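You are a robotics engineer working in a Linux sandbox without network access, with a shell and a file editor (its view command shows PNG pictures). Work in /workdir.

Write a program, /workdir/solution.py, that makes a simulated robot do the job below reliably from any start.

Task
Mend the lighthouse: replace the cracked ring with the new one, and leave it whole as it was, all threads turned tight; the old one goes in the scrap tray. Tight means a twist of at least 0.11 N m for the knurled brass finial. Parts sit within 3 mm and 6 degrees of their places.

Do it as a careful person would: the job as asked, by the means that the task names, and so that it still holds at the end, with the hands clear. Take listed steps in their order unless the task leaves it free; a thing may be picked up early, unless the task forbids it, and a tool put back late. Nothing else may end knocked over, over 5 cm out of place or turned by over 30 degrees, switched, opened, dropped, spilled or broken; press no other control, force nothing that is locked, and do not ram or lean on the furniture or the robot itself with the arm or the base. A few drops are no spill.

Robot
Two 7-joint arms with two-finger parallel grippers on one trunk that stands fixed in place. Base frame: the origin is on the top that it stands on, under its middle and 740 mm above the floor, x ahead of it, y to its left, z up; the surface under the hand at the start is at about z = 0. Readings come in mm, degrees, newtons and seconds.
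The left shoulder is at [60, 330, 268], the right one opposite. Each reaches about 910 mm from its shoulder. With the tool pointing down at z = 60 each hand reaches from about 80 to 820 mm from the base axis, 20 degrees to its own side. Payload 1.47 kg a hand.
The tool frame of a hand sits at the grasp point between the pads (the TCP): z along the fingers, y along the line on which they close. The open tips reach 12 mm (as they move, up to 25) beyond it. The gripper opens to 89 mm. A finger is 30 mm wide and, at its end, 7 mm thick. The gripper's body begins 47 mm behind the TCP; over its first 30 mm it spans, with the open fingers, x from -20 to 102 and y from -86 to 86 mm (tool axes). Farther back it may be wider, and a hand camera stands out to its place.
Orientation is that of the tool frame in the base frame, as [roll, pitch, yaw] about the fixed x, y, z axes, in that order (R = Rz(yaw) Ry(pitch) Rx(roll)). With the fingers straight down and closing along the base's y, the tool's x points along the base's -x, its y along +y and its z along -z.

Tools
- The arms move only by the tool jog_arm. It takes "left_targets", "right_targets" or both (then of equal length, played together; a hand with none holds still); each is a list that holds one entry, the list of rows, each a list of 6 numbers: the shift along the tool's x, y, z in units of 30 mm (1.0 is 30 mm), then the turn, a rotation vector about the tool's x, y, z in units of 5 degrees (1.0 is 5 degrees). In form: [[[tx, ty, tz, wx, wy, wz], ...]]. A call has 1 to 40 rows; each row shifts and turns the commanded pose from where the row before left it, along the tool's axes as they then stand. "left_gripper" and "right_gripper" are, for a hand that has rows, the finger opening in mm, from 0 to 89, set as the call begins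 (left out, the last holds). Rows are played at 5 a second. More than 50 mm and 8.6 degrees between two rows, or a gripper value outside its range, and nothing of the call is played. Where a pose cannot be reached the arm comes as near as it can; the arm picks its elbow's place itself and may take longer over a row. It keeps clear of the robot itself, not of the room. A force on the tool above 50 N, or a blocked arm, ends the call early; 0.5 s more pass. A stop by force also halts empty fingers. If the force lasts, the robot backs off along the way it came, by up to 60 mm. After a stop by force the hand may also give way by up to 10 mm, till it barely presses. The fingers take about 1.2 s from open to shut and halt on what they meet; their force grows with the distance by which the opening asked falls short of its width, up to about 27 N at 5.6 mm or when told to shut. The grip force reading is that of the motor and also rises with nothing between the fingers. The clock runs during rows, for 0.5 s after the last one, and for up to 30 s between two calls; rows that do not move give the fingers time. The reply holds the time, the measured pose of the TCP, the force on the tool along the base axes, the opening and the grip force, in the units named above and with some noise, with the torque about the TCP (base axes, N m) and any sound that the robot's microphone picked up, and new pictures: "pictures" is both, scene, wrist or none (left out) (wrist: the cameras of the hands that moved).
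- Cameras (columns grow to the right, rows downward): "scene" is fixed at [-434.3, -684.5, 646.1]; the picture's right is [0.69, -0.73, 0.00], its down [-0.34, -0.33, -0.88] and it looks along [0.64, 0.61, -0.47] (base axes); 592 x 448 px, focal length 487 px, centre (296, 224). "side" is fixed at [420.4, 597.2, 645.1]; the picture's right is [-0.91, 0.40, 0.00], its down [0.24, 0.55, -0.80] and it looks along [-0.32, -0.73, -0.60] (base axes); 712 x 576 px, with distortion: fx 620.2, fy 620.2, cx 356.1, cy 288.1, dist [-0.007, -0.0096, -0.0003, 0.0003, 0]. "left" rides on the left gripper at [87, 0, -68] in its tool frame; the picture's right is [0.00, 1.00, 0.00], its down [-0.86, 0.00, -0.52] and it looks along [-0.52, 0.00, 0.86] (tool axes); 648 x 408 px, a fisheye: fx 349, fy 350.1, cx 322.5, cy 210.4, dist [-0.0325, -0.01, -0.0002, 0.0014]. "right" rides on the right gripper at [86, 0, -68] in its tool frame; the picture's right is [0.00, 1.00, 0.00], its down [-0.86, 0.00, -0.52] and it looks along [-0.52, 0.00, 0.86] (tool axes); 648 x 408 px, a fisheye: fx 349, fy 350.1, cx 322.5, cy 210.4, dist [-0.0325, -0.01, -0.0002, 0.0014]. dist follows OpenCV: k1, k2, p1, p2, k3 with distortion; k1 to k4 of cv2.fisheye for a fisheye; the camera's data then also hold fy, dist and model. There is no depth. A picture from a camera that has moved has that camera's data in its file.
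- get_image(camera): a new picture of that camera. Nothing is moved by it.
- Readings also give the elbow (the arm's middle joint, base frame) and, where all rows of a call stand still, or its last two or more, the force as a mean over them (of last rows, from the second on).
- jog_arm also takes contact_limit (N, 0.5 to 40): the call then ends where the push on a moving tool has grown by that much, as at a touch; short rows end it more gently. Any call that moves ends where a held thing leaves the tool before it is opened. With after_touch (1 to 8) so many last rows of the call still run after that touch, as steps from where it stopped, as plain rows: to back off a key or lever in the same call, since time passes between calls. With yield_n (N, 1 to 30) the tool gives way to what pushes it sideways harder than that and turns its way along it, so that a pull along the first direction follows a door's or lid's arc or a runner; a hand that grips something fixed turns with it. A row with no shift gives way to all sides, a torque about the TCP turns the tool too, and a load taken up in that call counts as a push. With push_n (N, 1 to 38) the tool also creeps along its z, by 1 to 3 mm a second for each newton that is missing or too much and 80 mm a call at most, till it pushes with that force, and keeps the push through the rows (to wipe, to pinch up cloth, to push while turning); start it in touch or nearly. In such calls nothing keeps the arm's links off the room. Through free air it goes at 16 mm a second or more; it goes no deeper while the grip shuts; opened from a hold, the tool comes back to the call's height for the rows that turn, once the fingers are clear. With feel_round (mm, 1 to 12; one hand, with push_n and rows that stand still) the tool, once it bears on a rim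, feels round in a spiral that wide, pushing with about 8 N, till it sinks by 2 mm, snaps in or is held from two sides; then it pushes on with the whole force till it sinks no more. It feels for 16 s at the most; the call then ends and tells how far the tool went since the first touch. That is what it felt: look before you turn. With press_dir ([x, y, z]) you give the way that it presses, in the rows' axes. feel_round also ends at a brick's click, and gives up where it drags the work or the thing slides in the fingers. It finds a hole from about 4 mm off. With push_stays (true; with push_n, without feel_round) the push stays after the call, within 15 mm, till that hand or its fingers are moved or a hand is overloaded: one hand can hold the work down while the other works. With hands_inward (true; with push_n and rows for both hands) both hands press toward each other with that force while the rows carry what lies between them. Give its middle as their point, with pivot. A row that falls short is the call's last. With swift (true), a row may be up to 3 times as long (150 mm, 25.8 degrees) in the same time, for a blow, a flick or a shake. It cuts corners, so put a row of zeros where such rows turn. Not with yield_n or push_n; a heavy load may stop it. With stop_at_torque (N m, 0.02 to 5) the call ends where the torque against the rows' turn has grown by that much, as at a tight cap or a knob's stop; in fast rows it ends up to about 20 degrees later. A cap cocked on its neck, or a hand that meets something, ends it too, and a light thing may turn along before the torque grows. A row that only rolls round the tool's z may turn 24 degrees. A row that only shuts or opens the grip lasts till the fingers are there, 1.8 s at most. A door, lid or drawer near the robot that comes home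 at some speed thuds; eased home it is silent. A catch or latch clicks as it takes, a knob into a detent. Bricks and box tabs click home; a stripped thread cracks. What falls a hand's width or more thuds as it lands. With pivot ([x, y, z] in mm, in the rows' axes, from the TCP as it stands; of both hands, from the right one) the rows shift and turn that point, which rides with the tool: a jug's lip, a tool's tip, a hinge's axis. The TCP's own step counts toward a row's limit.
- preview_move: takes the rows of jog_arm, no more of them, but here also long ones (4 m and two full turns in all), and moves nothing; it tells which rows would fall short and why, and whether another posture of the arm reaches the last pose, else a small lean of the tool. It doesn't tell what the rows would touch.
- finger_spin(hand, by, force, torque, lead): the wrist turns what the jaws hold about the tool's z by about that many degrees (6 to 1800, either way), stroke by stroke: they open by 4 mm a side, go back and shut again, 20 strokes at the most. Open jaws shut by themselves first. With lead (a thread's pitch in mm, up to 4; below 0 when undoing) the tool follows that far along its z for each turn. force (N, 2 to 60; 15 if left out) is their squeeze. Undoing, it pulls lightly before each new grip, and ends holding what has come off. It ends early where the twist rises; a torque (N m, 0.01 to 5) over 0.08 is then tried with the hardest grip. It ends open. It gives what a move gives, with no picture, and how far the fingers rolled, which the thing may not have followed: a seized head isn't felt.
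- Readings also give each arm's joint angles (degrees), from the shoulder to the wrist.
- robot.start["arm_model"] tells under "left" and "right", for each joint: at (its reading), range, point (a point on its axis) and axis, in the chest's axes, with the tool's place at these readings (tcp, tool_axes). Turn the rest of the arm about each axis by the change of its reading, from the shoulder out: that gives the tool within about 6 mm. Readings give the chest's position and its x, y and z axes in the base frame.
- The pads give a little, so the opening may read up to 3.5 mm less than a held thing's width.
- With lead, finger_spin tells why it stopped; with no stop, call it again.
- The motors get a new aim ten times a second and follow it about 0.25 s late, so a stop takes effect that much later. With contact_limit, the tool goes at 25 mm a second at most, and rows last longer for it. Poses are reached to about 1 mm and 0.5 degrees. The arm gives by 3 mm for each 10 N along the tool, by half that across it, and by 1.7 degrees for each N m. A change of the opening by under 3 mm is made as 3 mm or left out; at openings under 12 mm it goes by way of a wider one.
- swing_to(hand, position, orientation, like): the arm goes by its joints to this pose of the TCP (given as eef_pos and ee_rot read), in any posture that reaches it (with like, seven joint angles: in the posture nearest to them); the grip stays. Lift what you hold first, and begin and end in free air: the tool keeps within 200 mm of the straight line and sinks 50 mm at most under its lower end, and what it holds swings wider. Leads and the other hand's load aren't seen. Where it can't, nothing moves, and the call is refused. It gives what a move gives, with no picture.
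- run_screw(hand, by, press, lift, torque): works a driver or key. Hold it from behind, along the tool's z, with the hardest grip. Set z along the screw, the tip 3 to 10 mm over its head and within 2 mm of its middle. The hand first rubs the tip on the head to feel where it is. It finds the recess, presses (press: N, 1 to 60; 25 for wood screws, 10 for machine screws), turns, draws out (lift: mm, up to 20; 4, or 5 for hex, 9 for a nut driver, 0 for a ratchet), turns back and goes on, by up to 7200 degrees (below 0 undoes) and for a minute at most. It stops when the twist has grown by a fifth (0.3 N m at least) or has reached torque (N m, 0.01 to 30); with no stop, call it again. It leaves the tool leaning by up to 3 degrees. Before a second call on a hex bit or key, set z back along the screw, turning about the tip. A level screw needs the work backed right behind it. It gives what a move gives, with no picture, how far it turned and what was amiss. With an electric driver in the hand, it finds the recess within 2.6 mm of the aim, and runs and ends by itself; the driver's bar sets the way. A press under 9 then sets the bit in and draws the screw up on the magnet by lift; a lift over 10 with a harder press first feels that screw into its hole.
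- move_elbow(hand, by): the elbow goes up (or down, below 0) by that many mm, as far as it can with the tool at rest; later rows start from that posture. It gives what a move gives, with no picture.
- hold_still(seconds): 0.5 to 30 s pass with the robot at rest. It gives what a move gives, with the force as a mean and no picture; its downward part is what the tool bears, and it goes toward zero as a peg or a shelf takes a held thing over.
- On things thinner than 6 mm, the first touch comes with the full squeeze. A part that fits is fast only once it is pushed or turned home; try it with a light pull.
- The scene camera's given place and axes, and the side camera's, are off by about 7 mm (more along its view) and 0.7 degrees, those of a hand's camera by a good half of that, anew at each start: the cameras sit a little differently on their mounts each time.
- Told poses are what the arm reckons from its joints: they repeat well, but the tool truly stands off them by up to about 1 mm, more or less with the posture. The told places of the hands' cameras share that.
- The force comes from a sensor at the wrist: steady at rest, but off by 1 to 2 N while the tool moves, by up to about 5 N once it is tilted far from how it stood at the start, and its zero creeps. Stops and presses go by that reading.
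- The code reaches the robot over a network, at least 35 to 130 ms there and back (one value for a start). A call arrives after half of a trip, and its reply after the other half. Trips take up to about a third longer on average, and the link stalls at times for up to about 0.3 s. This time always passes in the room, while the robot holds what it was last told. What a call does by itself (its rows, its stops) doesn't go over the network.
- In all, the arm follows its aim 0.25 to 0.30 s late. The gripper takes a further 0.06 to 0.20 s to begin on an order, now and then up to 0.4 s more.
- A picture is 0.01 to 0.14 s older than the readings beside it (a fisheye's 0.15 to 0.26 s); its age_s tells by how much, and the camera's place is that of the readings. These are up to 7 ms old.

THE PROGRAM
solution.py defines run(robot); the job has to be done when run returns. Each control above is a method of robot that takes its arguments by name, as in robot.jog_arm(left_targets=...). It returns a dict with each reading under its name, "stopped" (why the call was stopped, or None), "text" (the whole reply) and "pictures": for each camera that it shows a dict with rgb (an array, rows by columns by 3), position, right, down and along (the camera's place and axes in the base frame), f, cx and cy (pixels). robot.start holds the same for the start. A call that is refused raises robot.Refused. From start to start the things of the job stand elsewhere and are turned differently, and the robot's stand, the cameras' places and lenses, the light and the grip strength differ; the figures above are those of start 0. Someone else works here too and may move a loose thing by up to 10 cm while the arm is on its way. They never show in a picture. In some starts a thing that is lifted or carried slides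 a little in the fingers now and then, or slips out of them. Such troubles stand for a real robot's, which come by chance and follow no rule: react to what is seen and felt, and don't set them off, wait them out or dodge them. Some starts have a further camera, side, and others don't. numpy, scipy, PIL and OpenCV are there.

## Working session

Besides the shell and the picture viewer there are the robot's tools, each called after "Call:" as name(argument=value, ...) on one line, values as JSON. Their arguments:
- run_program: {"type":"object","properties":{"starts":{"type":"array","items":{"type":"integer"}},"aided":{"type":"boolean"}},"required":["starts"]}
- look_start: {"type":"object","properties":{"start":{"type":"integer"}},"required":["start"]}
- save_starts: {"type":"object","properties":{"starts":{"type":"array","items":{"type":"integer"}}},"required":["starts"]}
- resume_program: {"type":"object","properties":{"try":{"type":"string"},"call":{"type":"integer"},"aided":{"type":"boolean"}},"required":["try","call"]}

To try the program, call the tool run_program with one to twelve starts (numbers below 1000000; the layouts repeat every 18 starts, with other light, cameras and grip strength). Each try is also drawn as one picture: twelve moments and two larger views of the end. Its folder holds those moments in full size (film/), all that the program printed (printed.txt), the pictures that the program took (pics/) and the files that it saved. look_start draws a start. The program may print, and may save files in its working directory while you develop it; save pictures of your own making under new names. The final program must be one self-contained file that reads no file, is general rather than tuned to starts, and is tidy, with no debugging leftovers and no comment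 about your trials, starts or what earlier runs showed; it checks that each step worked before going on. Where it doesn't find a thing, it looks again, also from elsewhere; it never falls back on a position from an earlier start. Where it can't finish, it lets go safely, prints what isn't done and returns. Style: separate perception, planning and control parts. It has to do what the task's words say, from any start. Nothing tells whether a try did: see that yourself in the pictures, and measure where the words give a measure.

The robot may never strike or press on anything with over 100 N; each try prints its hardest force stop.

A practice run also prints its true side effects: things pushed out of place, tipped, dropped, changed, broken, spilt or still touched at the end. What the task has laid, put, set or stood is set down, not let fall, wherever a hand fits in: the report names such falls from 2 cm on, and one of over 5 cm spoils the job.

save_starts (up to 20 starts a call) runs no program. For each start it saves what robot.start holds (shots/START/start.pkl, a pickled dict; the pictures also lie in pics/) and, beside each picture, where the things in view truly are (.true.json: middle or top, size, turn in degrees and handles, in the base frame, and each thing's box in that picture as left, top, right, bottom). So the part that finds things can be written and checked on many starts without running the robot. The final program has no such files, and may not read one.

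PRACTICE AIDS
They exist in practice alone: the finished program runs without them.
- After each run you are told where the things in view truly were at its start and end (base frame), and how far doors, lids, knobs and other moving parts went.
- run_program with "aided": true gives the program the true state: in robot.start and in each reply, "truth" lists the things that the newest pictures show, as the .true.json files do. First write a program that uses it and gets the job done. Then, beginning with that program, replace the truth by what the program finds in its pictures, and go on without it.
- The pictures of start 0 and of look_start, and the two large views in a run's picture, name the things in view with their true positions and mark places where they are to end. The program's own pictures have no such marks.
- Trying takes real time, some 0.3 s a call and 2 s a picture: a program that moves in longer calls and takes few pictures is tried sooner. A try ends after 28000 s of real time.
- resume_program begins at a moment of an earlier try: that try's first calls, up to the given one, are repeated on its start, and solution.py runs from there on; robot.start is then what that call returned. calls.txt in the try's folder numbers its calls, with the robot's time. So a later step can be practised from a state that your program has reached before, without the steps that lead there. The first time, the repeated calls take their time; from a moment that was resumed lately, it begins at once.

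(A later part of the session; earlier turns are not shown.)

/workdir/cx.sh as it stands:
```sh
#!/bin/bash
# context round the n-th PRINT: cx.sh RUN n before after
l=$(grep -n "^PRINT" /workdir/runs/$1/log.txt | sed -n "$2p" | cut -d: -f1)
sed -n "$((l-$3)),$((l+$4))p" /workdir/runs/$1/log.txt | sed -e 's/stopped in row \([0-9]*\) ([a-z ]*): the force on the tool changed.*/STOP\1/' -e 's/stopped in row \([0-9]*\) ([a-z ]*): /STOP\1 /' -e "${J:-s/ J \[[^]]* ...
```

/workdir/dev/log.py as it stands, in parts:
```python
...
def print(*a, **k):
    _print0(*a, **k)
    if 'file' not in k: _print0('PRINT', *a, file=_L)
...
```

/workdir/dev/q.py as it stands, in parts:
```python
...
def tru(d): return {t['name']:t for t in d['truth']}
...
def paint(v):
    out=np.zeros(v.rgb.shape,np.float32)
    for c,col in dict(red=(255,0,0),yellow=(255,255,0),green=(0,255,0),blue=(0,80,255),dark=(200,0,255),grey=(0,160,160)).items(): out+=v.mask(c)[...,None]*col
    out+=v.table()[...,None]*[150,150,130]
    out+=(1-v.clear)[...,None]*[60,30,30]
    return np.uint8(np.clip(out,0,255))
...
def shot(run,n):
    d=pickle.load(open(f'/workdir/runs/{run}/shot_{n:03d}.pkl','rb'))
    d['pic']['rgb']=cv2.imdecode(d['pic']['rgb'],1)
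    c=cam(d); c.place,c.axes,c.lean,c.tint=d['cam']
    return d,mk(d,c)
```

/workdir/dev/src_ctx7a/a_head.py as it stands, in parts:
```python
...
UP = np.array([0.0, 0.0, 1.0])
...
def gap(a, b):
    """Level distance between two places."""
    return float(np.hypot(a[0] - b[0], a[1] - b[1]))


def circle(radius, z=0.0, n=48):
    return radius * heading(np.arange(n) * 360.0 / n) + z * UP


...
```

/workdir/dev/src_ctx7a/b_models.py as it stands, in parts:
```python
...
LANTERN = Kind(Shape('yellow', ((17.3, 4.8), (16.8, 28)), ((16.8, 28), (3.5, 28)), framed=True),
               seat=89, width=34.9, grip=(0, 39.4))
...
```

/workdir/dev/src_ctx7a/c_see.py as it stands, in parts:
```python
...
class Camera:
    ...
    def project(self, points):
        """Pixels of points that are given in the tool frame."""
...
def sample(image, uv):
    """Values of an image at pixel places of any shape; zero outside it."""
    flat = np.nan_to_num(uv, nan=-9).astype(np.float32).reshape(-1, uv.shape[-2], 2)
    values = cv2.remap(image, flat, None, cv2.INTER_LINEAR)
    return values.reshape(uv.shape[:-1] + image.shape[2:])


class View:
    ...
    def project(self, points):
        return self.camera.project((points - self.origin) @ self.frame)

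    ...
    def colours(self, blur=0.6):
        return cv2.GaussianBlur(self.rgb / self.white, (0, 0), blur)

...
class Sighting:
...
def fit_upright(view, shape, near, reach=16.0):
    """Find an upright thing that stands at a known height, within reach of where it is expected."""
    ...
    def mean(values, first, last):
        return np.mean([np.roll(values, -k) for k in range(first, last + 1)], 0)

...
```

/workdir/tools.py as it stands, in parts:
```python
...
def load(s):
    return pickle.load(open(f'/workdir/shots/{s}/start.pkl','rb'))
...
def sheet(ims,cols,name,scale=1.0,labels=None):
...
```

Call:
run_program(starts=[130,131,132,133,134,135,136,137,138,139,140,146], aided=true)

```text
start 130: the program ran to its end; ended at 700 s after 365 calls; force stops 0; side effects: none; picture: runs/030_start130/film.png
truly, at the start (base frame, mm): new ring middle [293.0, 54.0, 15.0], turned -179.0 degrees; railed gallery middle [240.0, -50.0, 92.0], turned -90.0 degrees; lighthouse lantern middle [240.0, -50.0, 103.0], turned -90.0 degrees; lighthouse roof middle [240.0, -50.0, 127.0], turned -90.0 degrees; knurled brass finial middle [240.0, -50.0, 148.0], turned -90.0 degrees; cracked ring middle [240.0, -50.0, 67.0], turned -90.0 degrees; mayak scrap top [154.0, 159.0, 4.0], turned -113.0 degrees; lighthouse rock middle [240.0, -50.0, 73.0], turned -90.0 degrees; scrap tray middle [154.0, 159.0, 13.0], turned -113.0 degrees; leaflet middle [508.0, -346.0, 133.0], turned -77.0 degrees
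truly, at the end (base frame, mm): new ring middle [240.0, -50.0, 67.0], turned 180.0 degrees; railed gallery middle [240.0, -50.0, 92.0], turned -91.0 degrees; lighthouse lantern middle [239.0, -50.0, 103.0], turned -90.0 degrees; lighthouse roof middle [239.0, -50.0, 127.0], turned -91.0 degrees; knurled brass finial middle [240.0, -50.0, 148.0], turned 84.0 degrees; cracked ring middle [154.0, 158.0, 19.0], turned -177.0 degrees; mayak scrap top [154.0, 159.0, 4.0], turned -113.0 degrees; leaflet middle [508.0, -346.0, 133.0], turned -77.0 degrees; glue bottle middle [645.0, 350.0, 60.0], turned -90.0 degrees
The finial bore a twist of 0.15 N m.
The lighthouse is mended.
calls 365 pics 47 real 772

start 131: the program ran to its end; ended at 697 s after 364 calls; force stops 0; side effects: none; picture: runs/030_start131/film.png
truly, at the start (base frame, mm): new ring middle [246.0, 26.0, 15.0], turned 131.0 degrees; railed gallery middle [190.0, -100.0, 92.0], turned -90.0 degrees; lighthouse lantern middle [190.0, -100.0, 103.0], turned -90.0 degrees; lighthouse roof middle [190.0, -100.0, 127.0], turned -90.0 degrees; knurled brass finial middle [190.0, -100.0, 148.0], turned -90.0 degrees; cracked ring middle [190.0, -100.0, 67.0], turned -90.0 degrees; mayak scrap top [206.0, 245.0, 4.0], turned -118.0 degrees; leaflet middle [467.0, -394.0, 133.0], turned -90.0 degrees; scrap tray middle [206.0, 245.0, 13.0], turned -118.0 degrees; glue bottle middle [595.0, 300.0, 60.0], turned -90.0 degrees; lighthouse rock middle [190.0, -100.0, 73.0], turned -90.0 degrees
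truly, at the end (base frame, mm): new ring middle [190.0, -100.0, 67.0], turned 89.0 degrees; railed gallery middle [190.0, -100.0, 92.0], turned -90.0 degrees; lighthouse lantern middle [189.0, -99.0, 103.0], turned -90.0 degrees; lighthouse roof middle [190.0, -99.0, 127.0], turned -90.0 degrees; knurled brass finial middle [190.0, -100.0, 148.0], turned 80.0 degrees; cracked ring middle [206.0, 245.0, 19.0], turned -177.0 degrees; mayak scrap top [206.0, 245.0, 4.0], turned -118.0 degrees; leaflet middle [467.0, -394.0, 133.0], turned -90.0 degrees; glue bottle middle [595.0, 300.0, 60.0], turned -90.0 degrees; paint pot middle [585.0, 400.0, 26.0], turned -60.0 degrees
The finial bore a twist of 0.15 N m.
The lighthouse is mended.
calls 364 pics 47 real 778

start 132: the program ran to its end; ended at 328 s after 173 calls; force stops 0; side effects: none; picture: runs/030_start132/film.png
truly, at the start (base frame, mm): new ring middle [270.0, 378.0, 15.0], turned 126.0 degrees; railed gallery middle [240.0, 250.0, 92.0], turned -90.0 degrees; lighthouse lantern middle [240.0, 250.0, 103.0], turned -90.0 degrees; lighthouse roof middle [240.0, 250.0, 127.0], turned -90.0 degrees; knurled brass finial middle [240.0, 250.0, 148.0], turned -90.0 degrees; cracked ring middle [240.0, 250.0, 67.0], turned -90.0 degrees; mayak scrap top [210.0, 540.0, 4.0], turned -85.0 degrees; leaflet middle [467.0, -3.0, 133.0], turned -78.0 degrees; lighthouse rock middle [240.0, 250.0, 73.0], turned -90.0 degrees; scrap tray middle [210.0, 540.0, 13.0], turned -85.0 degrees
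truly, at the end (base frame, mm): new ring middle [270.0, 378.0, 15.0], turned 126.0 degrees; railed gallery middle [240.0, 250.0, 92.0], turned -90.0 degrees; lighthouse lantern middle [240.0, 250.0, 103.0], turned -90.0 degrees; lighthouse roof middle [200.0, 30.0, 10.0], turned -161.0 degrees; knurled brass finial middle [420.0, 368.0, 11.0], turned -149.0 degrees; cracked ring middle [240.0, 250.0, 67.0], turned -90.0 degrees; mayak scrap top [210.0, 540.0, 4.0], turned -85.0 degrees; scrap tray middle [210.0, 540.0, 13.0], turned -85.0 degrees
Trying again: the lantern is not on the lighthouse.
Trying again: the lantern is not on the lighthouse.
Trying again: the lantern is not on the lighthouse.
Trying again: the lantern is not on the lighthouse.
Trying again: the lantern is not on the lighthouse.
Trying again: the lantern is not on the lighthouse.
Trying again: the lantern is not on the lighthouse.
Trying again: the lantern is not on the lighthouse.
Giving up: a step failed too often.
Not done: the cracked ring is not in the scrap tray; the new ring is not on the lighthouse; the lantern is not on the lighthouse; the roof is not on the lighthouse; the finial is not on the lighthouse; the finial has not been tightened.
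calls 173 pics 32 real 343

start 133: the program ran to its end; ended at 736 s after 383 calls; force stops 0; side effects: none; picture: runs/030_start133/film.png
truly, at the start (base frame, mm): new ring middle [232.0, 6.0, 15.0], turned -165.0 degrees; railed gallery middle [140.0, -50.0, 92.0], turned -90.0 degrees; lighthouse lantern middle [140.0, -50.0, 103.0], turned -90.0 degrees; lighthouse roof middle [140.0, -50.0, 127.0], turned -90.0 degrees; knurled brass finial middle [140.0, -50.0, 148.0], turned -90.0 degrees; cracked ring middle [140.0, -50.0, 67.0], turned -90.0 degrees; mayak scrap top [101.0, 191.0, 4.0], turned -96.0 degrees; leaflet middle [461.0, -195.0, 133.0], turned -94.0 degrees; lighthouse rock middle [140.0, -50.0, 73.0], turned -90.0 degrees
truly, at the end (base frame, mm): new ring middle [140.0, -50.0, 67.0], turned -180.0 degrees; railed gallery middle [140.0, -51.0, 92.0], turned -90.0 degrees; lighthouse lantern middle [140.0, -50.0, 103.0], turned -89.0 degrees; lighthouse roof middle [140.0, -50.0, 127.0], turned -90.0 degrees; knurled brass finial middle [140.0, -50.0, 148.0], turned 80.0 degrees; cracked ring middle [100.0, 191.0, 19.0], turned -136.0 degrees; mayak scrap top [101.0, 191.0, 4.0], turned -96.0 degrees; leaflet middle [461.0, -195.0, 133.0], turned -94.0 degrees; glue bottle middle [545.0, 350.0, 60.0], turned -90.0 degrees; paint pot middle [535.0, 450.0, 26.0], turned -60.0 degrees
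The finial bore a twist of 0.15 N m.
The lighthouse is mended.
calls 383 pics 47 real 828

start 134: the program ran to its end; ended at 866 s after 486 calls; force stops 0; side effects: none; picture: runs/030_start134/film.png
truly, at the start (base frame, mm): new ring middle [184.0, 237.0, 15.0], turned -43.0 degrees; railed gallery middle [240.0, 150.0, 92.0], turned -90.0 degrees; lighthouse lantern middle [240.0, 150.0, 103.0], turned -90.0 degrees; lighthouse roof middle [240.0, 150.0, 127.0], turned -90.0 degrees; knurled brass finial middle [240.0, 150.0, 148.0], turned -90.0 degrees; cracked ring middle [240.0, 150.0, 67.0], turned -90.0 degrees; mayak scrap top [175.0, 476.0, 4.0], turned -85.0 degrees; leaflet middle [534.0, -88.0, 133.0], turned -98.0 degrees; lighthouse rock middle [240.0, 150.0, 73.0], turned -90.0 degrees; scrap tray middle [175.0, 476.0, 13.0], turned -85.0 degrees
truly, at the end (base frame, mm): new ring middle [239.0, 151.0, 67.0], turned 90.0 degrees; railed gallery middle [240.0, 151.0, 92.0], turned -90.0 degrees; lighthouse lantern middle [239.0, 150.0, 103.0], turned -90.0 degrees; lighthouse roof middle [240.0, 150.0, 127.0], turned -89.0 degrees; knurled brass finial middle [240.0, 150.0, 148.0], turned 161.0 degrees; cracked ring middle [175.0, 476.0, 19.0], turned -88.0 degrees; mayak scrap top [175.0, 476.0, 4.0], turned -85.0 degrees; leaflet middle [534.0, -88.0, 133.0], turned -98.0 degrees
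Trying again: the lantern is not where it was.
The finial bore a twist of 0.15 N m.
The lighthouse is mended.
calls 486 pics 66 real 886

start 135: the program ran to its end; ended at 807 s after 407 calls; force stops 0; side effects: none; picture: runs/030_start135/film.png
truly, at the start (base frame, mm): new ring middle [124.0, 21.0, 15.0], turned 125.0 degrees; railed gallery middle [190.0, -100.0, 92.0], turned -90.0 degrees; lighthouse lantern middle [190.0, -100.0, 103.0], turned -90.0 degrees; lighthouse roof middle [190.0, -100.0, 127.0], turned -90.0 degrees; knurled brass finial middle [190.0, -100.0, 148.0], turned -90.0 degrees; cracked ring middle [190.0, -100.0, 67.0], turned -90.0 degrees; mayak scrap top [250.0, 236.0, 4.0], turned -119.0 degrees; leaflet middle [456.0, -409.0, 133.0], turned -104.0 degrees; scrap tray middle [250.0, 236.0, 13.0], turned -119.0 degrees; glue bottle middle [595.0, 300.0, 60.0], turned -90.0 degrees; lighthouse rock middle [190.0, -100.0, 73.0], turned -90.0 degrees
truly, at the end (base frame, mm): new ring middle [190.0, -100.0, 67.0], turned 90.0 degrees; railed gallery middle [190.0, -100.0, 92.0], turned -89.0 degrees; lighthouse lantern middle [190.0, -100.0, 103.0], turned -85.0 degrees; lighthouse roof middle [190.0, -100.0, 127.0], turned -83.0 degrees; knurled brass finial middle [191.0, -100.0, 148.0], turned 81.0 degrees; cracked ring middle [251.0, 236.0, 19.0], turned 69.0 degrees; mayak scrap top [250.0, 236.0, 4.0], turned -119.0 degrees; leaflet middle [456.0, -409.0, 133.0], turned -104.0 degrees; glue bottle middle [595.0, 300.0, 60.0], turned -90.0 degrees; paint pot middle [585.0, 400.0, 26.0], turned -60.0 degrees; scrap tray middle [250.0, 236.0, 13.0], turned -119.0 degrees
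The finial bore a twist of 0.15 N m.
The lighthouse is mended.
calls 407 pics 51 real 920

start 136: the program ran to its end; ended at 738 s after 410 calls; force stops 0; side effects: none; picture: runs/030_start136/film.png
truly, at the start (base frame, mm): new ring middle [244.0, 142.0, 15.0], turned 5.0 degrees; railed gallery middle [290.0, 276.0, 92.0], turned 45.0 degrees; lighthouse lantern middle [290.0, 276.0, 103.0], turned 45.0 degrees; lighthouse roof middle [290.0, 276.0, 127.0], turned 45.0 degrees; knurled brass finial middle [290.0, 276.0, 148.0], turned 45.0 degrees; cracked ring middle [290.0, 276.0, 67.0], turned 45.0 degrees; mayak scrap top [70.0, 156.0, 4.0], turned 27.0 degrees; leaflet middle [381.0, 675.0, 133.0], turned 60.0 degrees; lighthouse rock middle [290.0, 276.0, 73.0], turned 45.0 degrees
truly, at the end (base frame, mm): new ring middle [290.0, 275.0, 67.0], turned 45.0 degrees; railed gallery middle [289.0, 276.0, 92.0], turned 47.0 degrees; lighthouse lantern middle [290.0, 275.0, 103.0], turned 46.0 degrees; lighthouse roof middle [290.0, 276.0, 127.0], turned 45.0 degrees; knurled brass finial middle [290.0, 276.0, 148.0], turned -141.0 degrees; cracked ring middle [71.0, 155.0, 19.0], turned 124.0 degrees; mayak scrap top [70.0, 156.0, 4.0], turned 27.0 degrees; leaflet middle [381.0, 675.0, 133.0], turned 60.0 degrees
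The finial bore a twist of 0.15 N m.
The lighthouse is mended.
calls 410 pics 50 real 838

start 137: the program ran to its end; ended at 722 s after 382 calls; force stops 0; side effects: none; picture: runs/030_start137/film.png
truly, at the start (base frame, mm): new ring middle [267.0, 54.0, 15.0], turned 136.0 degrees; railed gallery middle [240.0, -50.0, 92.0], turned -90.0 degrees; lighthouse lantern middle [240.0, -50.0, 103.0], turned -90.0 degrees; lighthouse roof middle [240.0, -50.0, 127.0], turned -90.0 degrees; knurled brass finial middle [240.0, -50.0, 148.0], turned -90.0 degrees; cracked ring middle [240.0, -50.0, 67.0], turned -90.0 degrees; mayak scrap top [134.0, 123.0, 4.0], turned -108.0 degrees; leaflet middle [471.0, -277.0, 133.0], turned -99.0 degrees; lighthouse rock middle [240.0, -50.0, 73.0], turned -90.0 degrees; scrap tray middle [134.0, 123.0, 13.0], turned -108.0 degrees
truly, at the end (base frame, mm): new ring middle [240.0, -50.0, 67.0], turned -180.0 degrees; railed gallery middle [240.0, -51.0, 92.0], turned -85.0 degrees; lighthouse lantern middle [239.0, -50.0, 103.0], turned -95.0 degrees; lighthouse roof middle [239.0, -49.0, 127.0], turned -90.0 degrees; knurled brass finial middle [240.0, -50.0, 148.0], turned -115.0 degrees; cracked ring middle [134.0, 123.0, 19.0], turned -175.0 degrees; mayak scrap top [134.0, 123.0, 4.0], turned -108.0 degrees; leaflet middle [471.0, -277.0, 133.0], turned -99.0 degrees; glue bottle middle [645.0, 350.0, 60.0], turned -90.0 degrees
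Trying again: the finial is not where it was.
The finial bore a twist of 0.15 N m.
The lighthouse is mended.
calls 382 pics 52 real 777

start 138: the program ran to its end; ended at 779 s after 409 calls; force stops 0; side effects: none; picture: runs/030_start138/film.png
truly, at the start (base frame, mm): new ring middle [142.0, 13.0, 15.0], turned -152.0 degrees; railed gallery middle [190.0, -100.0, 92.0], turned -90.0 degrees; lighthouse lantern middle [190.0, -100.0, 103.0], turned -90.0 degrees; lighthouse roof middle [190.0, -100.0, 127.0], turned -90.0 degrees; knurled brass finial middle [190.0, -100.0, 148.0], turned -90.0 degrees; cracked ring middle [190.0, -100.0, 67.0], turned -90.0 degrees; mayak scrap top [288.0, 227.0, 4.0], turned -96.0 degrees; leaflet middle [513.0, -259.0, 133.0], turned -79.0 degrees; scrap tray middle [288.0, 227.0, 13.0], turned -96.0 degrees; lighthouse rock middle [190.0, -100.0, 73.0], turned -90.0 degrees; glue bottle middle [595.0, 300.0, 60.0], turned -90.0 degrees
truly, at the end (base frame, mm): new ring middle [191.0, -100.0, 67.0], turned 179.0 degrees; railed gallery middle [190.0, -101.0, 92.0], turned -90.0 degrees; lighthouse lantern middle [190.0, -100.0, 103.0], turned -90.0 degrees; lighthouse roof middle [190.0, -101.0, 127.0], turned -90.0 degrees; knurled brass finial middle [190.0, -100.0, 148.0], turned 60.0 degrees; cracked ring middle [287.0, 226.0, 19.0], turned 49.0 degrees; mayak scrap top [288.0, 227.0, 4.0], turned -96.0 degrees; leaflet middle [513.0, -259.0, 133.0], turned -79.0 degrees; glue bottle middle [595.0, 300.0, 60.0], turned -90.0 degrees; paint pot middle [585.0, 400.0, 26.0], turned -60.0 degrees; scrap tray middle [288.0, 227.0, 13.0], turned -96.0 degrees
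The finial bore a twist of 0.15 N m.
The lighthouse is mended.
calls 409 pics 52 real 849

start 139: the program ran to its end; ended at 581 s after 307 calls; force stops 0; side effects: none; picture: runs/030_start139/film.png
truly, at the start (base frame, mm): new ring middle [106.0, 68.0, 15.0], turned -168.0 degrees; railed gallery middle [190.0, -50.0, 92.0], turned -90.0 degrees; lighthouse lantern middle [190.0, -50.0, 103.0], turned -90.0 degrees; lighthouse roof middle [190.0, -50.0, 127.0], turned -90.0 degrees; knurled brass finial middle [190.0, -50.0, 148.0], turned -90.0 degrees; cracked ring middle [190.0, -50.0, 67.0], turned -90.0 degrees; mayak scrap top [266.0, 168.0, 4.0], turned -59.0 degrees; scrap tray middle [266.0, 168.0, 13.0], turned -59.0 degrees; leaflet middle [491.0, -230.0, 133.0], turned -108.0 degrees; lighthouse rock middle [190.0, -50.0, 73.0], turned -90.0 degrees; glue bottle middle [595.0, 350.0, 60.0], turned -90.0 degrees
truly, at the end (base frame, mm): new ring middle [390.0, 89.0, 25.0], turned 136.0 degrees; railed gallery middle [311.0, -171.0, 10.0], turned -102.0 degrees; lighthouse lantern middle [391.0, 290.0, 14.0], turned -46.0 degrees; lighthouse roof middle [450.0, 150.0, 10.0], turned -43.0 degrees; knurled brass finial middle [330.0, 29.0, 11.0], turned 6.0 degrees; cracked ring middle [266.0, 167.0, 19.0], turned -116.0 degrees; mayak scrap top [268.0, 169.0, 4.0], turned -58.0 degrees; leaflet middle [491.0, -230.0, 133.0], turned -108.0 degrees; glue bottle middle [595.0, 350.0, 60.0], turned -90.0 degrees; paint pot middle [585.0, 450.0, 26.0], turned -60.0 degrees
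Trying again: the new ring has left the fingers.
Trying again: the hand touched something on its way down.
Trying again: the hand touched something on its way down.
Trying again: the hand touched something on its way down.
Trying again: the hand touched something on its way down.
Trying again: the hand touched something on its way down.
Trying again: the hand touched something on its way down.
Trying again: the hand touched something on its way down.
Giving up: a step failed too often.
Trying again: the hand touched something on its way down.
Trying again: the hand touched something on its way down.
Trying again: the hand touched something on its way down.
Trying again: the hand touched something on its way down.
Not done: the new ring is not on the lighthouse; the gallery is not on the lighthouse; the lantern is not on the lighthouse; the roof is not on the lighthouse; the finial is not on the lighthouse; the finial has not been tightened.
calls 307 pics 45 real 570

start 140: the program ran to its end; ended at 723 s after 393 calls; force stops 0; side effects: none; picture: runs/030_start140/film.png
truly, at the start (base frame, mm): new ring middle [126.0, 61.0, 15.0], turned -158.0 degrees; railed gallery middle [190.0, -100.0, 92.0], turned -90.0 degrees; lighthouse lantern middle [190.0, -100.0, 103.0], turned -90.0 degrees; lighthouse roof middle [190.0, -100.0, 127.0], turned -90.0 degrees; knurled brass finial middle [190.0, -100.0, 148.0], turned -90.0 degrees; cracked ring middle [190.0, -100.0, 67.0], turned -90.0 degrees; mayak scrap top [317.0, 170.0, 4.0], turned -53.0 degrees; leaflet middle [490.0, -311.0, 133.0], turned -108.0 degrees; scrap tray middle [317.0, 170.0, 13.0], turned -53.0 degrees
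truly, at the end (base frame, mm): new ring middle [191.0, -100.0, 67.0], turned 180.0 degrees; railed gallery middle [191.0, -100.0, 92.0], turned -87.0 degrees; lighthouse lantern middle [191.0, -100.0, 103.0], turned -89.0 degrees; lighthouse roof middle [191.0, -100.0, 127.0], turned -90.0 degrees; knurled brass finial middle [191.0, -100.0, 148.0], turned 84.0 degrees; cracked ring middle [317.0, 171.0, 19.0], turned -119.0 degrees; mayak scrap top [317.0, 170.0, 4.0], turned -53.0 degrees; leaflet middle [490.0, -311.0, 133.0], turned -108.0 degrees; glue bottle middle [595.0, 300.0, 60.0], turned -90.0 degrees; paint pot middle [585.0, 400.0, 26.0], turned -60.0 degrees; scrap tray middle [317.0, 170.0, 13.0], turned -53.0 degrees
Trying again: the cracked ring has left the fingers.
The finial bore a twist of 0.15 N m.
The lighthouse is mended.
calls 393 pics 49 real 820

start 146: the program ran to its end; ended at 742 s after 388 calls; force stops 0; side effects: none; picture: runs/030_start146/film.png
truly, at the start (base frame, mm): new ring middle [103.0, 112.0, 15.0], turned 68.0 degrees; railed gallery middle [219.0, 134.0, 92.0], turned 45.0 degrees; lighthouse lantern middle [219.0, 134.0, 103.0], turned 45.0 degrees; lighthouse roof middle [219.0, 134.0, 127.0], turned 45.0 degrees; knurled brass finial middle [219.0, 134.0, 148.0], turned 45.0 degrees; cracked ring middle [219.0, 134.0, 67.0], turned 45.0 degrees; mayak scrap top [107.0, -166.0, 4.0], turned 65.0 degrees; leaflet middle [378.0, 495.0, 133.0], turned 50.0 degrees; lighthouse rock middle [219.0, 134.0, 73.0], turned 45.0 degrees
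truly, at the end (base frame, mm): new ring middle [220.0, 135.0, 67.0], turned 44.0 degrees; railed gallery middle [220.0, 135.0, 92.0], turned 45.0 degrees; lighthouse lantern middle [220.0, 135.0, 103.0], turned 45.0 degrees; lighthouse roof middle [220.0, 134.0, 127.0], turned 45.0 degrees; knurled brass finial middle [220.0, 134.0, 148.0], turned -140.0 degrees; cracked ring middle [109.0, -166.0, 19.0], turned 179.0 degrees; mayak scrap top [107.0, -166.0, 4.0], turned 65.0 degrees; leaflet middle [378.0, 495.0, 133.0], turned 50.0 degrees
The finial bore a twist of 0.15 N m.
The lighthouse is mended.
calls 388 pics 51 real 818
```

```bash
cd /workdir; ./cx.sh 030_start132 1 8 16; grep -n "onrod yellow" runs/030_start132/log.txt | cut -c1-120; echo; ./cx.sh 030_start139 1 6 24
```

```text
PIC 16 look<set_down
   fit green [199.9  30.1   0. ] 0.95 moved 0.2 err [-0.1  0.1  0. ] tilt 0 yaw -161.0
STEP 3 bring lantern table after call 110
   plan pick 58 1.6s ['l [240. 250.] roll 30 tilt 0 sw 0.0 c 2.0+12.8'] 60
112 247.1 l go<travel [239.9,249.7,209.4] [-0.1,6.0] F [-0.6,-0.1,0.1] op 50.8 0.0 E [-216,81] 
PIC 17 look<take
   fit blue [240.1 249.9   0. ] 0.75 moved 0.3 err [ 0.1 -0.1  0. ] tilt 0 yaw -90.0
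   onrod yellow [240.  249.9  89. ] 0.24 err [ 0.  -0.1 -0. ] tilt 0 yaw -90.0
PRINT Trying again: the lantern is not on the lighthouse.
   plan best<lookout<find_on_rod 58 1.4s ['l [240. 250.] roll 20 tilt 0 sw 0.0 c 1.9+4.6'] 0
116 253.3 l go<travel [274.9,247.5,200.3] [0.0,-4.0] F [-0.6,-0.3,-0.1] op 88.9 0.0 E [-177,77] 
PIC 18 look<find_on_rod
   fit blue [240.3 249.8   0. ] 0.71 moved 0.3 err [ 0.3 -0.2  0. ] tilt 0 yaw -90.0
   onrod yellow [240.3 249.8  89.3] 0.71 err [ 0.3 -0.2  0.3] tilt 0 yaw -90.0
   plan pick 58 1.4s ['l [240. 250.] roll 30 tilt 0 sw 0.0 c 2.0+8.3'] 60
120 257.8 l go<travel [240.7,249.6,208.5] [-0.1,6.1] F [-0.7,-0.6,0.2] op 50.8 0.0 E [-215,81] 
PIC 19 look<take
   fit blue [240.3 250.    0. ] 0.75 moved 0.2 err [ 0.3 -0.   0. ] tilt 0 yaw -90.0
   onrod yellow [240.3 249.9  89.2] 0.25 err [ 0.3 -0.1  0.2] tilt 0 yaw -90.0
PRINT Trying again: the lantern is not on the lighthouse.
   plan best<lookout<find_on_rod 58 1.4s ['l [240. 250.] roll 20 tilt 0 sw 0.0 c 1.9+4.6'] 0
124 264.0 l go<travel [275.2,247.7,200.7] [0.0,-4.0] F [-0.9,-0.6,0.1] op 88.9 0.0 E [-177,81] 
PIC 20 look<find_on_rod
   fit blue [240.3 249.7   0. ] 0.72 moved 0.3 err [ 0.3 -0.3  0. ] tilt 0 yaw -90.0
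   onrod yellow [240.3 249.7  89. ] 0.72 err [ 0.3 -0.3 -0. ] tilt 0 yaw -90.0
67:   onrod yellow [240.1 250.1 136.8] 0.95 err [ 0.1  0.1 -0.2] tilt 0 yaw -90.0
136:   onrod yellow [240.  249.9  89. ] 0.24 err [ 0.  -0.1 -0. ] tilt 0 yaw -90.0
142:   onrod yellow [240.3 249.8  89.3] 0.71 err [ 0.3 -0.2  0.3] tilt 0 yaw -90.0
147:   onrod yellow [240.3 249.9  89.2] 0.25 err [ 0.3 -0.1  0.2] tilt 0 yaw -90.0
153:   onrod yellow [240.3 249.7  89. ] 0.72 err [ 0.3 -0.3 -0. ] tilt 0 yaw -90.0
158:   onrod yellow [240.1 249.8  88.9] 0.24 err [ 0.1 -0.2 -0.1] tilt 0 yaw -90.0
164:   onrod yellow [240.1 249.8  89.1] 0.71 err [ 0.1 -0.2  0.1] tilt 0 yaw -90.0
169:   onrod yellow [240.  249.8  89.3] 0.23 err [-0.  -0.2  0.3] tilt 0 yaw -90.0
175:   onrod yellow [240.1 249.9  89. ] 0.72 err [ 0.1 -0.1 -0. ] tilt 0 yaw -90.0
180:   onrod yellow [240.1 249.6  89.1] 0.23 err [ 0.1 -0.4  0.1] tilt 0 yaw -90.0
186:   onrod yellow [240.1 249.9  89.1] 0.71 err [ 0.1 -0.1  0.1] tilt 0 yaw -90.0
191:   onrod yellow [240.2 249.8  89.1] 0.23 err [ 0.2 -0.2  0.1] tilt 0 yaw -90.0
197:   onrod yellow [240.3 249.9  89.2] 0.72 err [ 0.3 -0.1  0.2] tilt 0 yaw -90.0
202:   onrod yellow [240.  249.9  89. ] 0.24 err [-0.  -0.1  0. ] tilt 0 yaw -90.0
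208:   onrod yellow [240.2 249.7  89.1] 0.72 err [ 0.2 -0.3  0.1] tilt 0 yaw -90.0
213:   onrod yellow [240.5 250.1  89.4] 0.24 err [0.5 0.1 0.4] tilt 0 yaw -90.0

   fit red [106.4  68.    0. ] 0.84 moved 1.0 err [0.4 0.  0. ] tilt 0 yaw -168.0
197 377.6 l feel<go_in [115.0,68.3,29.7] [-29.9,179.7] F [0.2,-0.1,-0.2] op 72.8 0.0 E [29,-40] 
PIC 27 look<take
   fit red [106.6  67.9   0. ] 0.81 moved 0.3 err [ 0.6 -0.1  0. ] tilt 0 yaw -168.0
200 380.9 l set_fingers<take [115.1,68.1,29.8] [-29.9,179.7] F [0.1,-0.4,-0.1] op 52.0 26.8 E [28,-40] 
201 382.8 l go<come_out [167.4,68.0,120.1] [-29.9,179.7] F [0.3,-0.2,-0.3] op 32.3 1.5 E [71,66] STOP6 the held thing left the tool; the comman
PRINT Trying again: the new ring has left the fingers.
202 384.4 l set_fingers<back_off [167.4,68.0,120.1] [-29.9,179.7] F [0.1,-0.2,-0.5] op 44.9 0.1 E [71,66] 
203 385.6 l go<come_out [167.4,68.0,120.1] [-29.9,179.7] F [0.2,-0.1,-0.3] op 44.9 0.1 E [71,66] 
   plan best<lookout<find 117 1.8s ['l [229.  68.] roll -40 tilt 0 sw 0.0 c 1.6+0.2'] 0
205 392.4 l go<travel [214.5,-50.2,345.2] [-0.4,-97.2] F [0.2,-0.2,-0.2] op 88.4 0.1 E [6,21] 
PIC 28 look<find
   fit red [343.  117.1   0. ] 0.58 moved 12.0 err [ 10.    9.1 -10. ] tilt 98 yaw -140.0
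   fit red [267.6 170.8   0. ] 0.89 moved 17.6 err [ 1.6  3.8 -4. ] tilt 0 yaw -116.0
   fit red [ 75.1 624.5   0. ] 0.71 moved 35.0 err [-190.9  457.5   -4. ] tilt 0 yaw -116.0
   plan best<lookout<find 100 0.1s ['l [343. 117.] roll 0 tilt 0 sw 0.0 c 0.0+0.0'] 0
209 397.0 l go<travel [342.7,117.1,347.0] [0.2,-36.8] F [0.1,-0.3,-0.2] op 88.4 0.0 E [-18,85] 
210 397.9 l lift_elbow<travel<find [342.6,117.0,347.1] [0.2,-36.8] F [0.1,-0.2,-0.5] op 88.4 0.0 E [-18,85] 
PIC 29 look<find
   fit red [331.4 108.3   0. ] 0.55 moved 4.6 err [ -1.6   0.3 -10. ] tilt 98 yaw -140.0
   fit red [264.6 169.    0. ] 0.89 moved 14.4 err [-1.4  2.  -4. ] tilt 0 yaw -116.0
   plan pick 571 1.1s ['l [331. 108.] roll -20 tilt 20 sw 0.0 c 3.1+0.0','l [190. -50.] roll -40 tilt -30 sw 0.0 c 0.2+0.0'] 4
215 404.1 l go<travel [354.5,70.8,138.3] [20.0,-59.4] F [0.1,-0.1,-0.1] op 72.4 0.0 E [53,-71] 
PIC 30 look<take
   fit red [328.2 115.8   0. ] 0.47 moved 8.2 err [ -4.8   7.8 -10. ] tilt 98 yaw -140.0
218 410.5 l feel<go_in [335.8,102.1,40.2] [20.0,-59.4] F [0.2,0.1,-0.2] op 72.4 0.0 E [64,-99] 
PIC 31 look<take
   fit red [327.1 115.7   0. ] 0.28 moved 8.5 err [ -5.9   7.7 -10. ] tilt 98 yaw -140.0
221 413.4 l set_fingers<take [335.9,101.9,40.4] [20.0,-59.4] F [0.1,-0.1,0.0] op 56.8 25.8 E [64,-99] 
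222 415.2 l go<come_out [353.5,70.2,139.5] [20.0,-59.4] F [-0.1,-0.1,-0.9] op 56.8 26.1 E [52,-71] 
   plan best<park 144 0.1s ['l [330. -50.] roll -40 tilt 20 sw 0.0 c 6.8+0.0'] 0
```

```bash
cd /workdir && python3 - <<'EOF'
exec(open('/workdir/dev/q.py').read())
ims=[]
for run,n in (('030_start132',17),('030_start132',18),('030_start139',28),('030_start139',29),('030_start139',30),('030_start139',31)):
    d,v=shot(run,n); ims.append(v.rgb)
    if n==17: ims.append(paint(v)); 
    if n==30: print(tru(d)['new ring'])
sheet(ims,3,'a',1.0)
EOF
```

```text
{'name': 'new ring', 'centre': [333.0, 108.0, 25.0], 'size': [55.0, 55.0, 30.0], 'yaw': -140.0, 'tilt': 98, 'foot_top_z': [-15.0, 66.0]}
```

View /workdir/v/a.png

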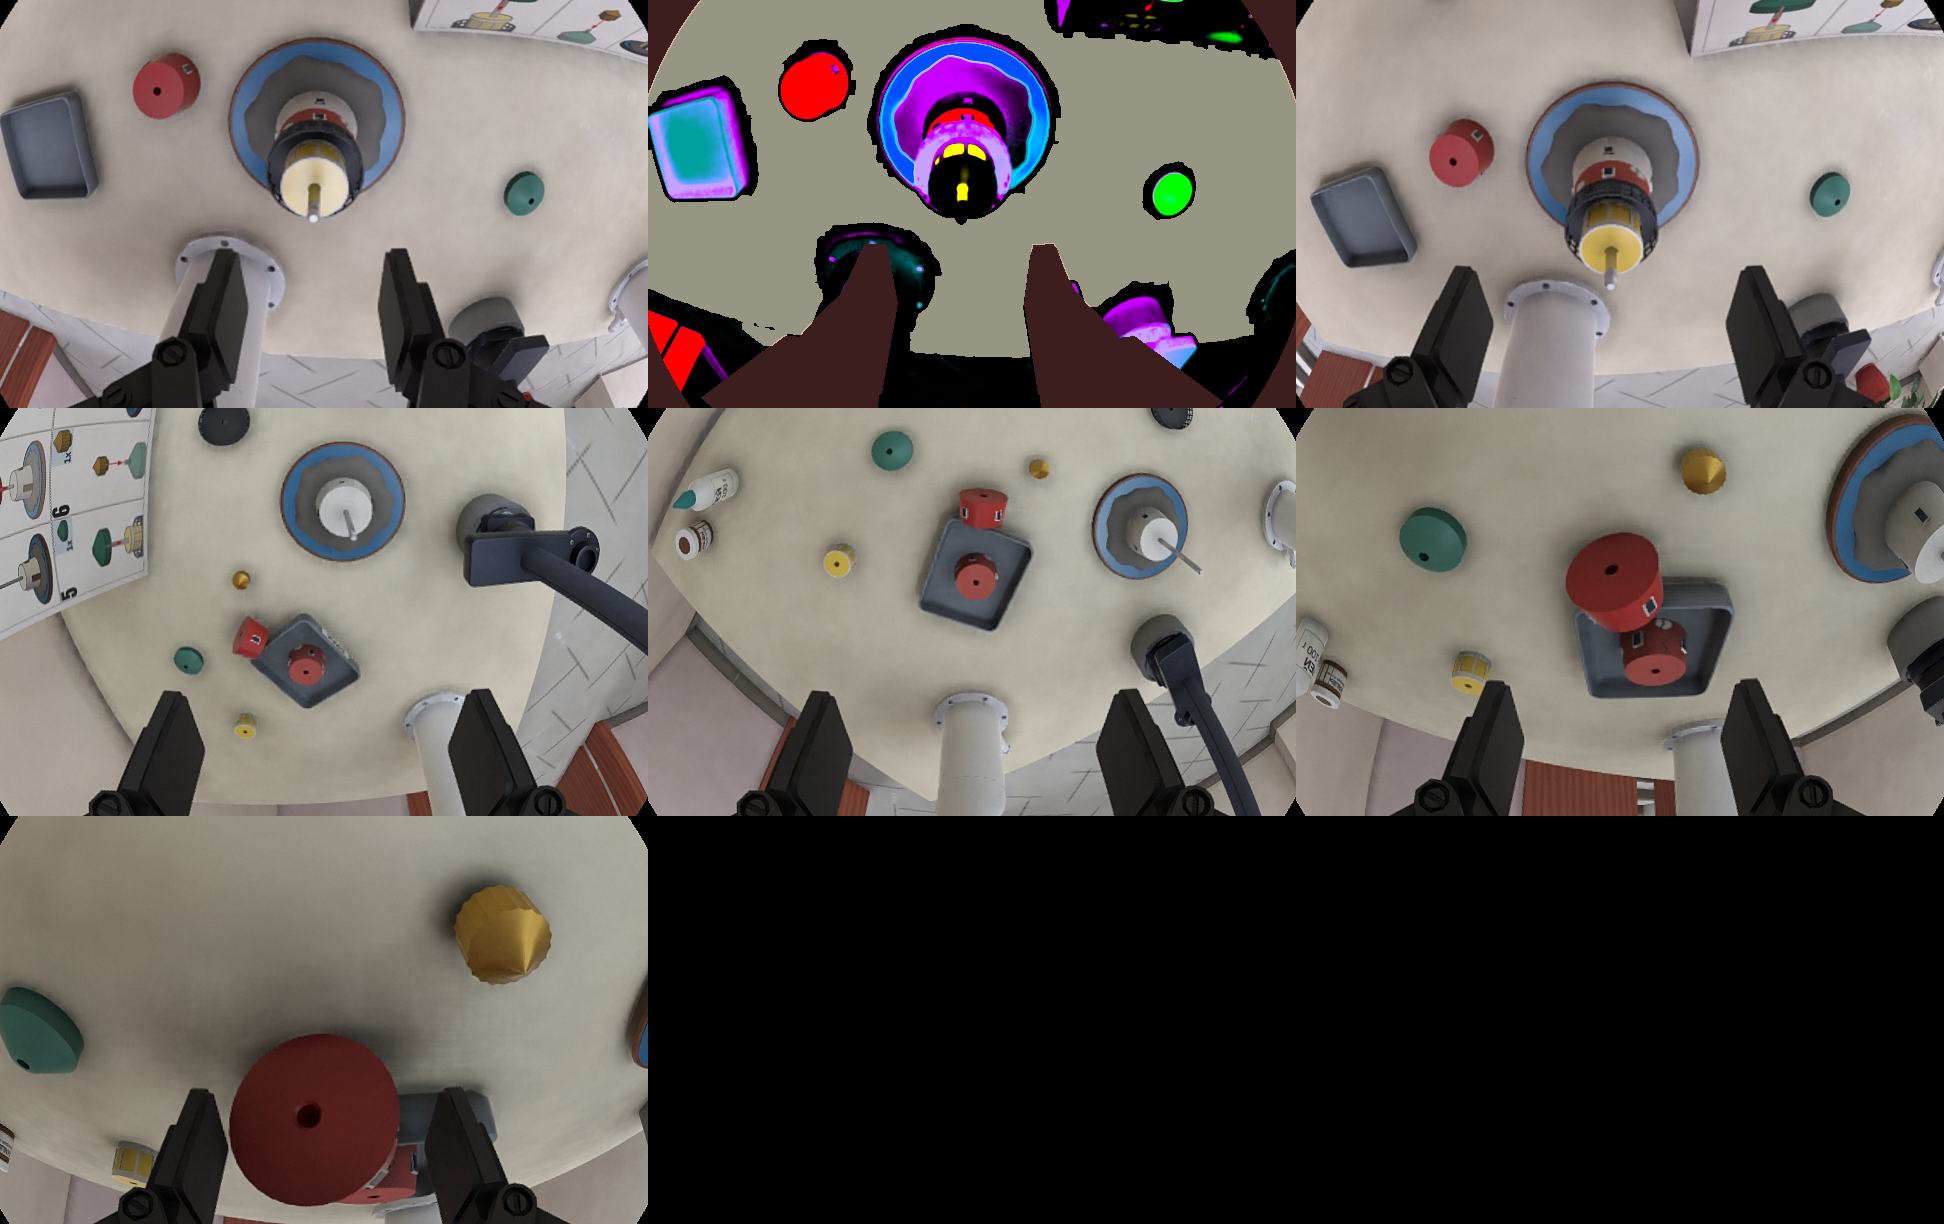

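```bash
cd /workdir && cat > dev/q33.py <<'EOF'
exec(open('/workdir/dev/q.py').read())
from multiprocessing import Pool
def one(f):
    run=f.split('/')[-2]; n=int(f[-7:-4]); d=pickle.load(open(f,'rb')); T=tru(d); t=T.get('lighthouse lantern')
    if not t or t.get('tilt',0)>5: return None
    o=np.array(t['centre'],float)-14*UP
    if o[2]>60 and o[2]<95 and 'lighthouse roof' in T and gap(T['lighthouse roof']['centre'],o)<10: return None
    d,v=shot(run,n)
    if gap(v.origin,o)>90 or d['part'] not in (None,'lantern') or not any(k in d['tag'] for k in ('take','thread','set_down','aim')): return None
    uv=v.project(o+np.vstack([circle(r,28,16) for r in (8,13)]))
    if sample(v.clear,uv[None]).mean()<0.9: return None
    r,g,b=np.median(sample(np.log(v.colours(0.8)+0.04),uv[None])[0],0)
    p=fit_upright(v,LANTERN.shape,o,4)
    return run,n,d['tag'][:22],np.array([r-g,b-g,(r+g+b)/3]),round(p.score,2),(p.place-o)[:2].round(1)
if __name__=='__main__':
    fs=sorted(sum([glob.glob(f'/workdir/runs/{r}_start*/shot_*.pkl') for r in sys.argv[1:]],[]))
    with Pool(2) as p: R=[r for r in p.map(one,fs) if r]
    print(len(R),'median',np.median([r[3] for r in R],0),'scores',np.percentile([r[4] for r in R],[0,2,5,10,50]))
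    for r in sorted(R,key=lambda r:-r[3][1])[:22]: print(*r)
    print()
    for r in sorted(R,key=lambda r:r[4])[:10]: print(*r)
EOF
time python3 dev/q33.py 026 027 029 030
```

```text
330 median [ 0.11 -0.62 -0.31] scores [0.23 0.25 0.37 0.6  0.73]
026_start8 16 look<set_down<bring [ 0.02 -0.02 -0.15] 0.45 [ 0.1 -0.4]
026_start8 49 look<take<fetch<bring [ 0.01 -0.04  0.01] 0.33 [ 0.  -0.2]
026_start8 54 look<take<fetch<bring [ 0.   -0.05 -0.01] 0.36 [ 0.  -0.7]
027_start121 15 look<set_down<bring [ 0.03 -0.08 -0.41] 0.44 [-0.3 -0.2]
030_start132 23 look<take<fetch<bring [ 0.02 -0.11  0.14] 0.23 [-0.2 -0.2]
030_start132 27 look<take<fetch<bring [ 0.02 -0.11  0.14] 0.23 [ 0.1 -0.2]
030_start132 25 look<take<fetch<bring [ 0.02 -0.11  0.14] 0.23 [-0.  -0.3]
030_start132 17 look<take<fetch<bring [ 0.02 -0.11  0.14] 0.24 [ 0.  -0.1]
030_start132 21 look<take<fetch<bring [ 0.03 -0.11  0.13] 0.24 [ 0.1 -0.2]
030_start132 29 look<take<fetch<bring [ 0.02 -0.11  0.14] 0.24 [-0.  -0.1]
030_start132 31 look<take<fetch<bring [ 0.02 -0.11  0.14] 0.24 [0.3 0. ]
030_start132 19 look<take<fetch<bring [ 0.02 -0.12  0.14] 0.25 [ 0.2 -0.2]
029_start123 16 look<set_down<bring [ 0.05 -0.2   0.16] 0.31 [0.5 0.2]
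027_start123 15 look<set_down<bring [ 0.05 -0.2   0.15] 0.29 [-0.4  0.5]
026_start16 40 look<take<fetch<bring [ 0.05 -0.21  0.1 ] 0.31 [-0.1 -0.6]
026_start16 15 look<set_down<bring [ 0.05 -0.21  0.12] 0.31 [-0.5 -0.6]
026_start16 36 look<take<fetch<bring [ 0.06 -0.21  0.1 ] 0.32 [ 0.1 -0.6]
029_start123 37 look<take<fetch<bring [ 0.02 -0.22  0.12] 0.32 [0.3 0.3]
026_start8 55 look<aim<thread_on<bri [ 0.08 -0.22 -0.41] 0.54 [ 0.1 -0.3]
026_start16 44 look<take<fetch<bring [ 0.06 -0.24  0.07] 0.39 [-0.5 -0.5]
027_start108 43 look<aim<thread_on<bri [ 0.08 -0.25 -0.48] 0.45 [ 0.7 -0. ]
027_start123 22 look<set_down<bring [ 0.06 -0.26  0.09] 0.32 [0.1 0.5]

030_start132 23 look<take<fetch<bring [ 0.02 -0.11  0.14] 0.23 [-0.2 -0.2]
030_start132 25 look<take<fetch<bring [ 0.02 -0.11  0.14] 0.23 [-0.  -0.3]
030_start132 27 look<take<fetch<bring [ 0.02 -0.11  0.14] 0.23 [ 0.1 -0.2]
030_start132 17 look<take<fetch<bring [ 0.02 -0.11  0.14] 0.24 [ 0.  -0.1]
030_start132 21 look<take<fetch<bring [ 0.03 -0.11  0.13] 0.24 [ 0.1 -0.2]
030_start132 29 look<take<fetch<bring [ 0.02 -0.11  0.14] 0.24 [-0.  -0.1]
030_start132 31 look<take<fetch<bring [ 0.02 -0.11  0.14] 0.24 [0.3 0. ]
030_start132 19 look<take<fetch<bring [ 0.02 -0.12  0.14] 0.25 [ 0.2 -0.2]
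027_start123 15 look<set_down<bring [ 0.05 -0.2   0.15] 0.29 [-0.4  0.5]
026_start16 15 look<set_down<bring [ 0.05 -0.21  0.12] 0.31 [-0.5 -0.6]
real	0m26.359s
user	0m44.789s
sys	0m1.059s
```

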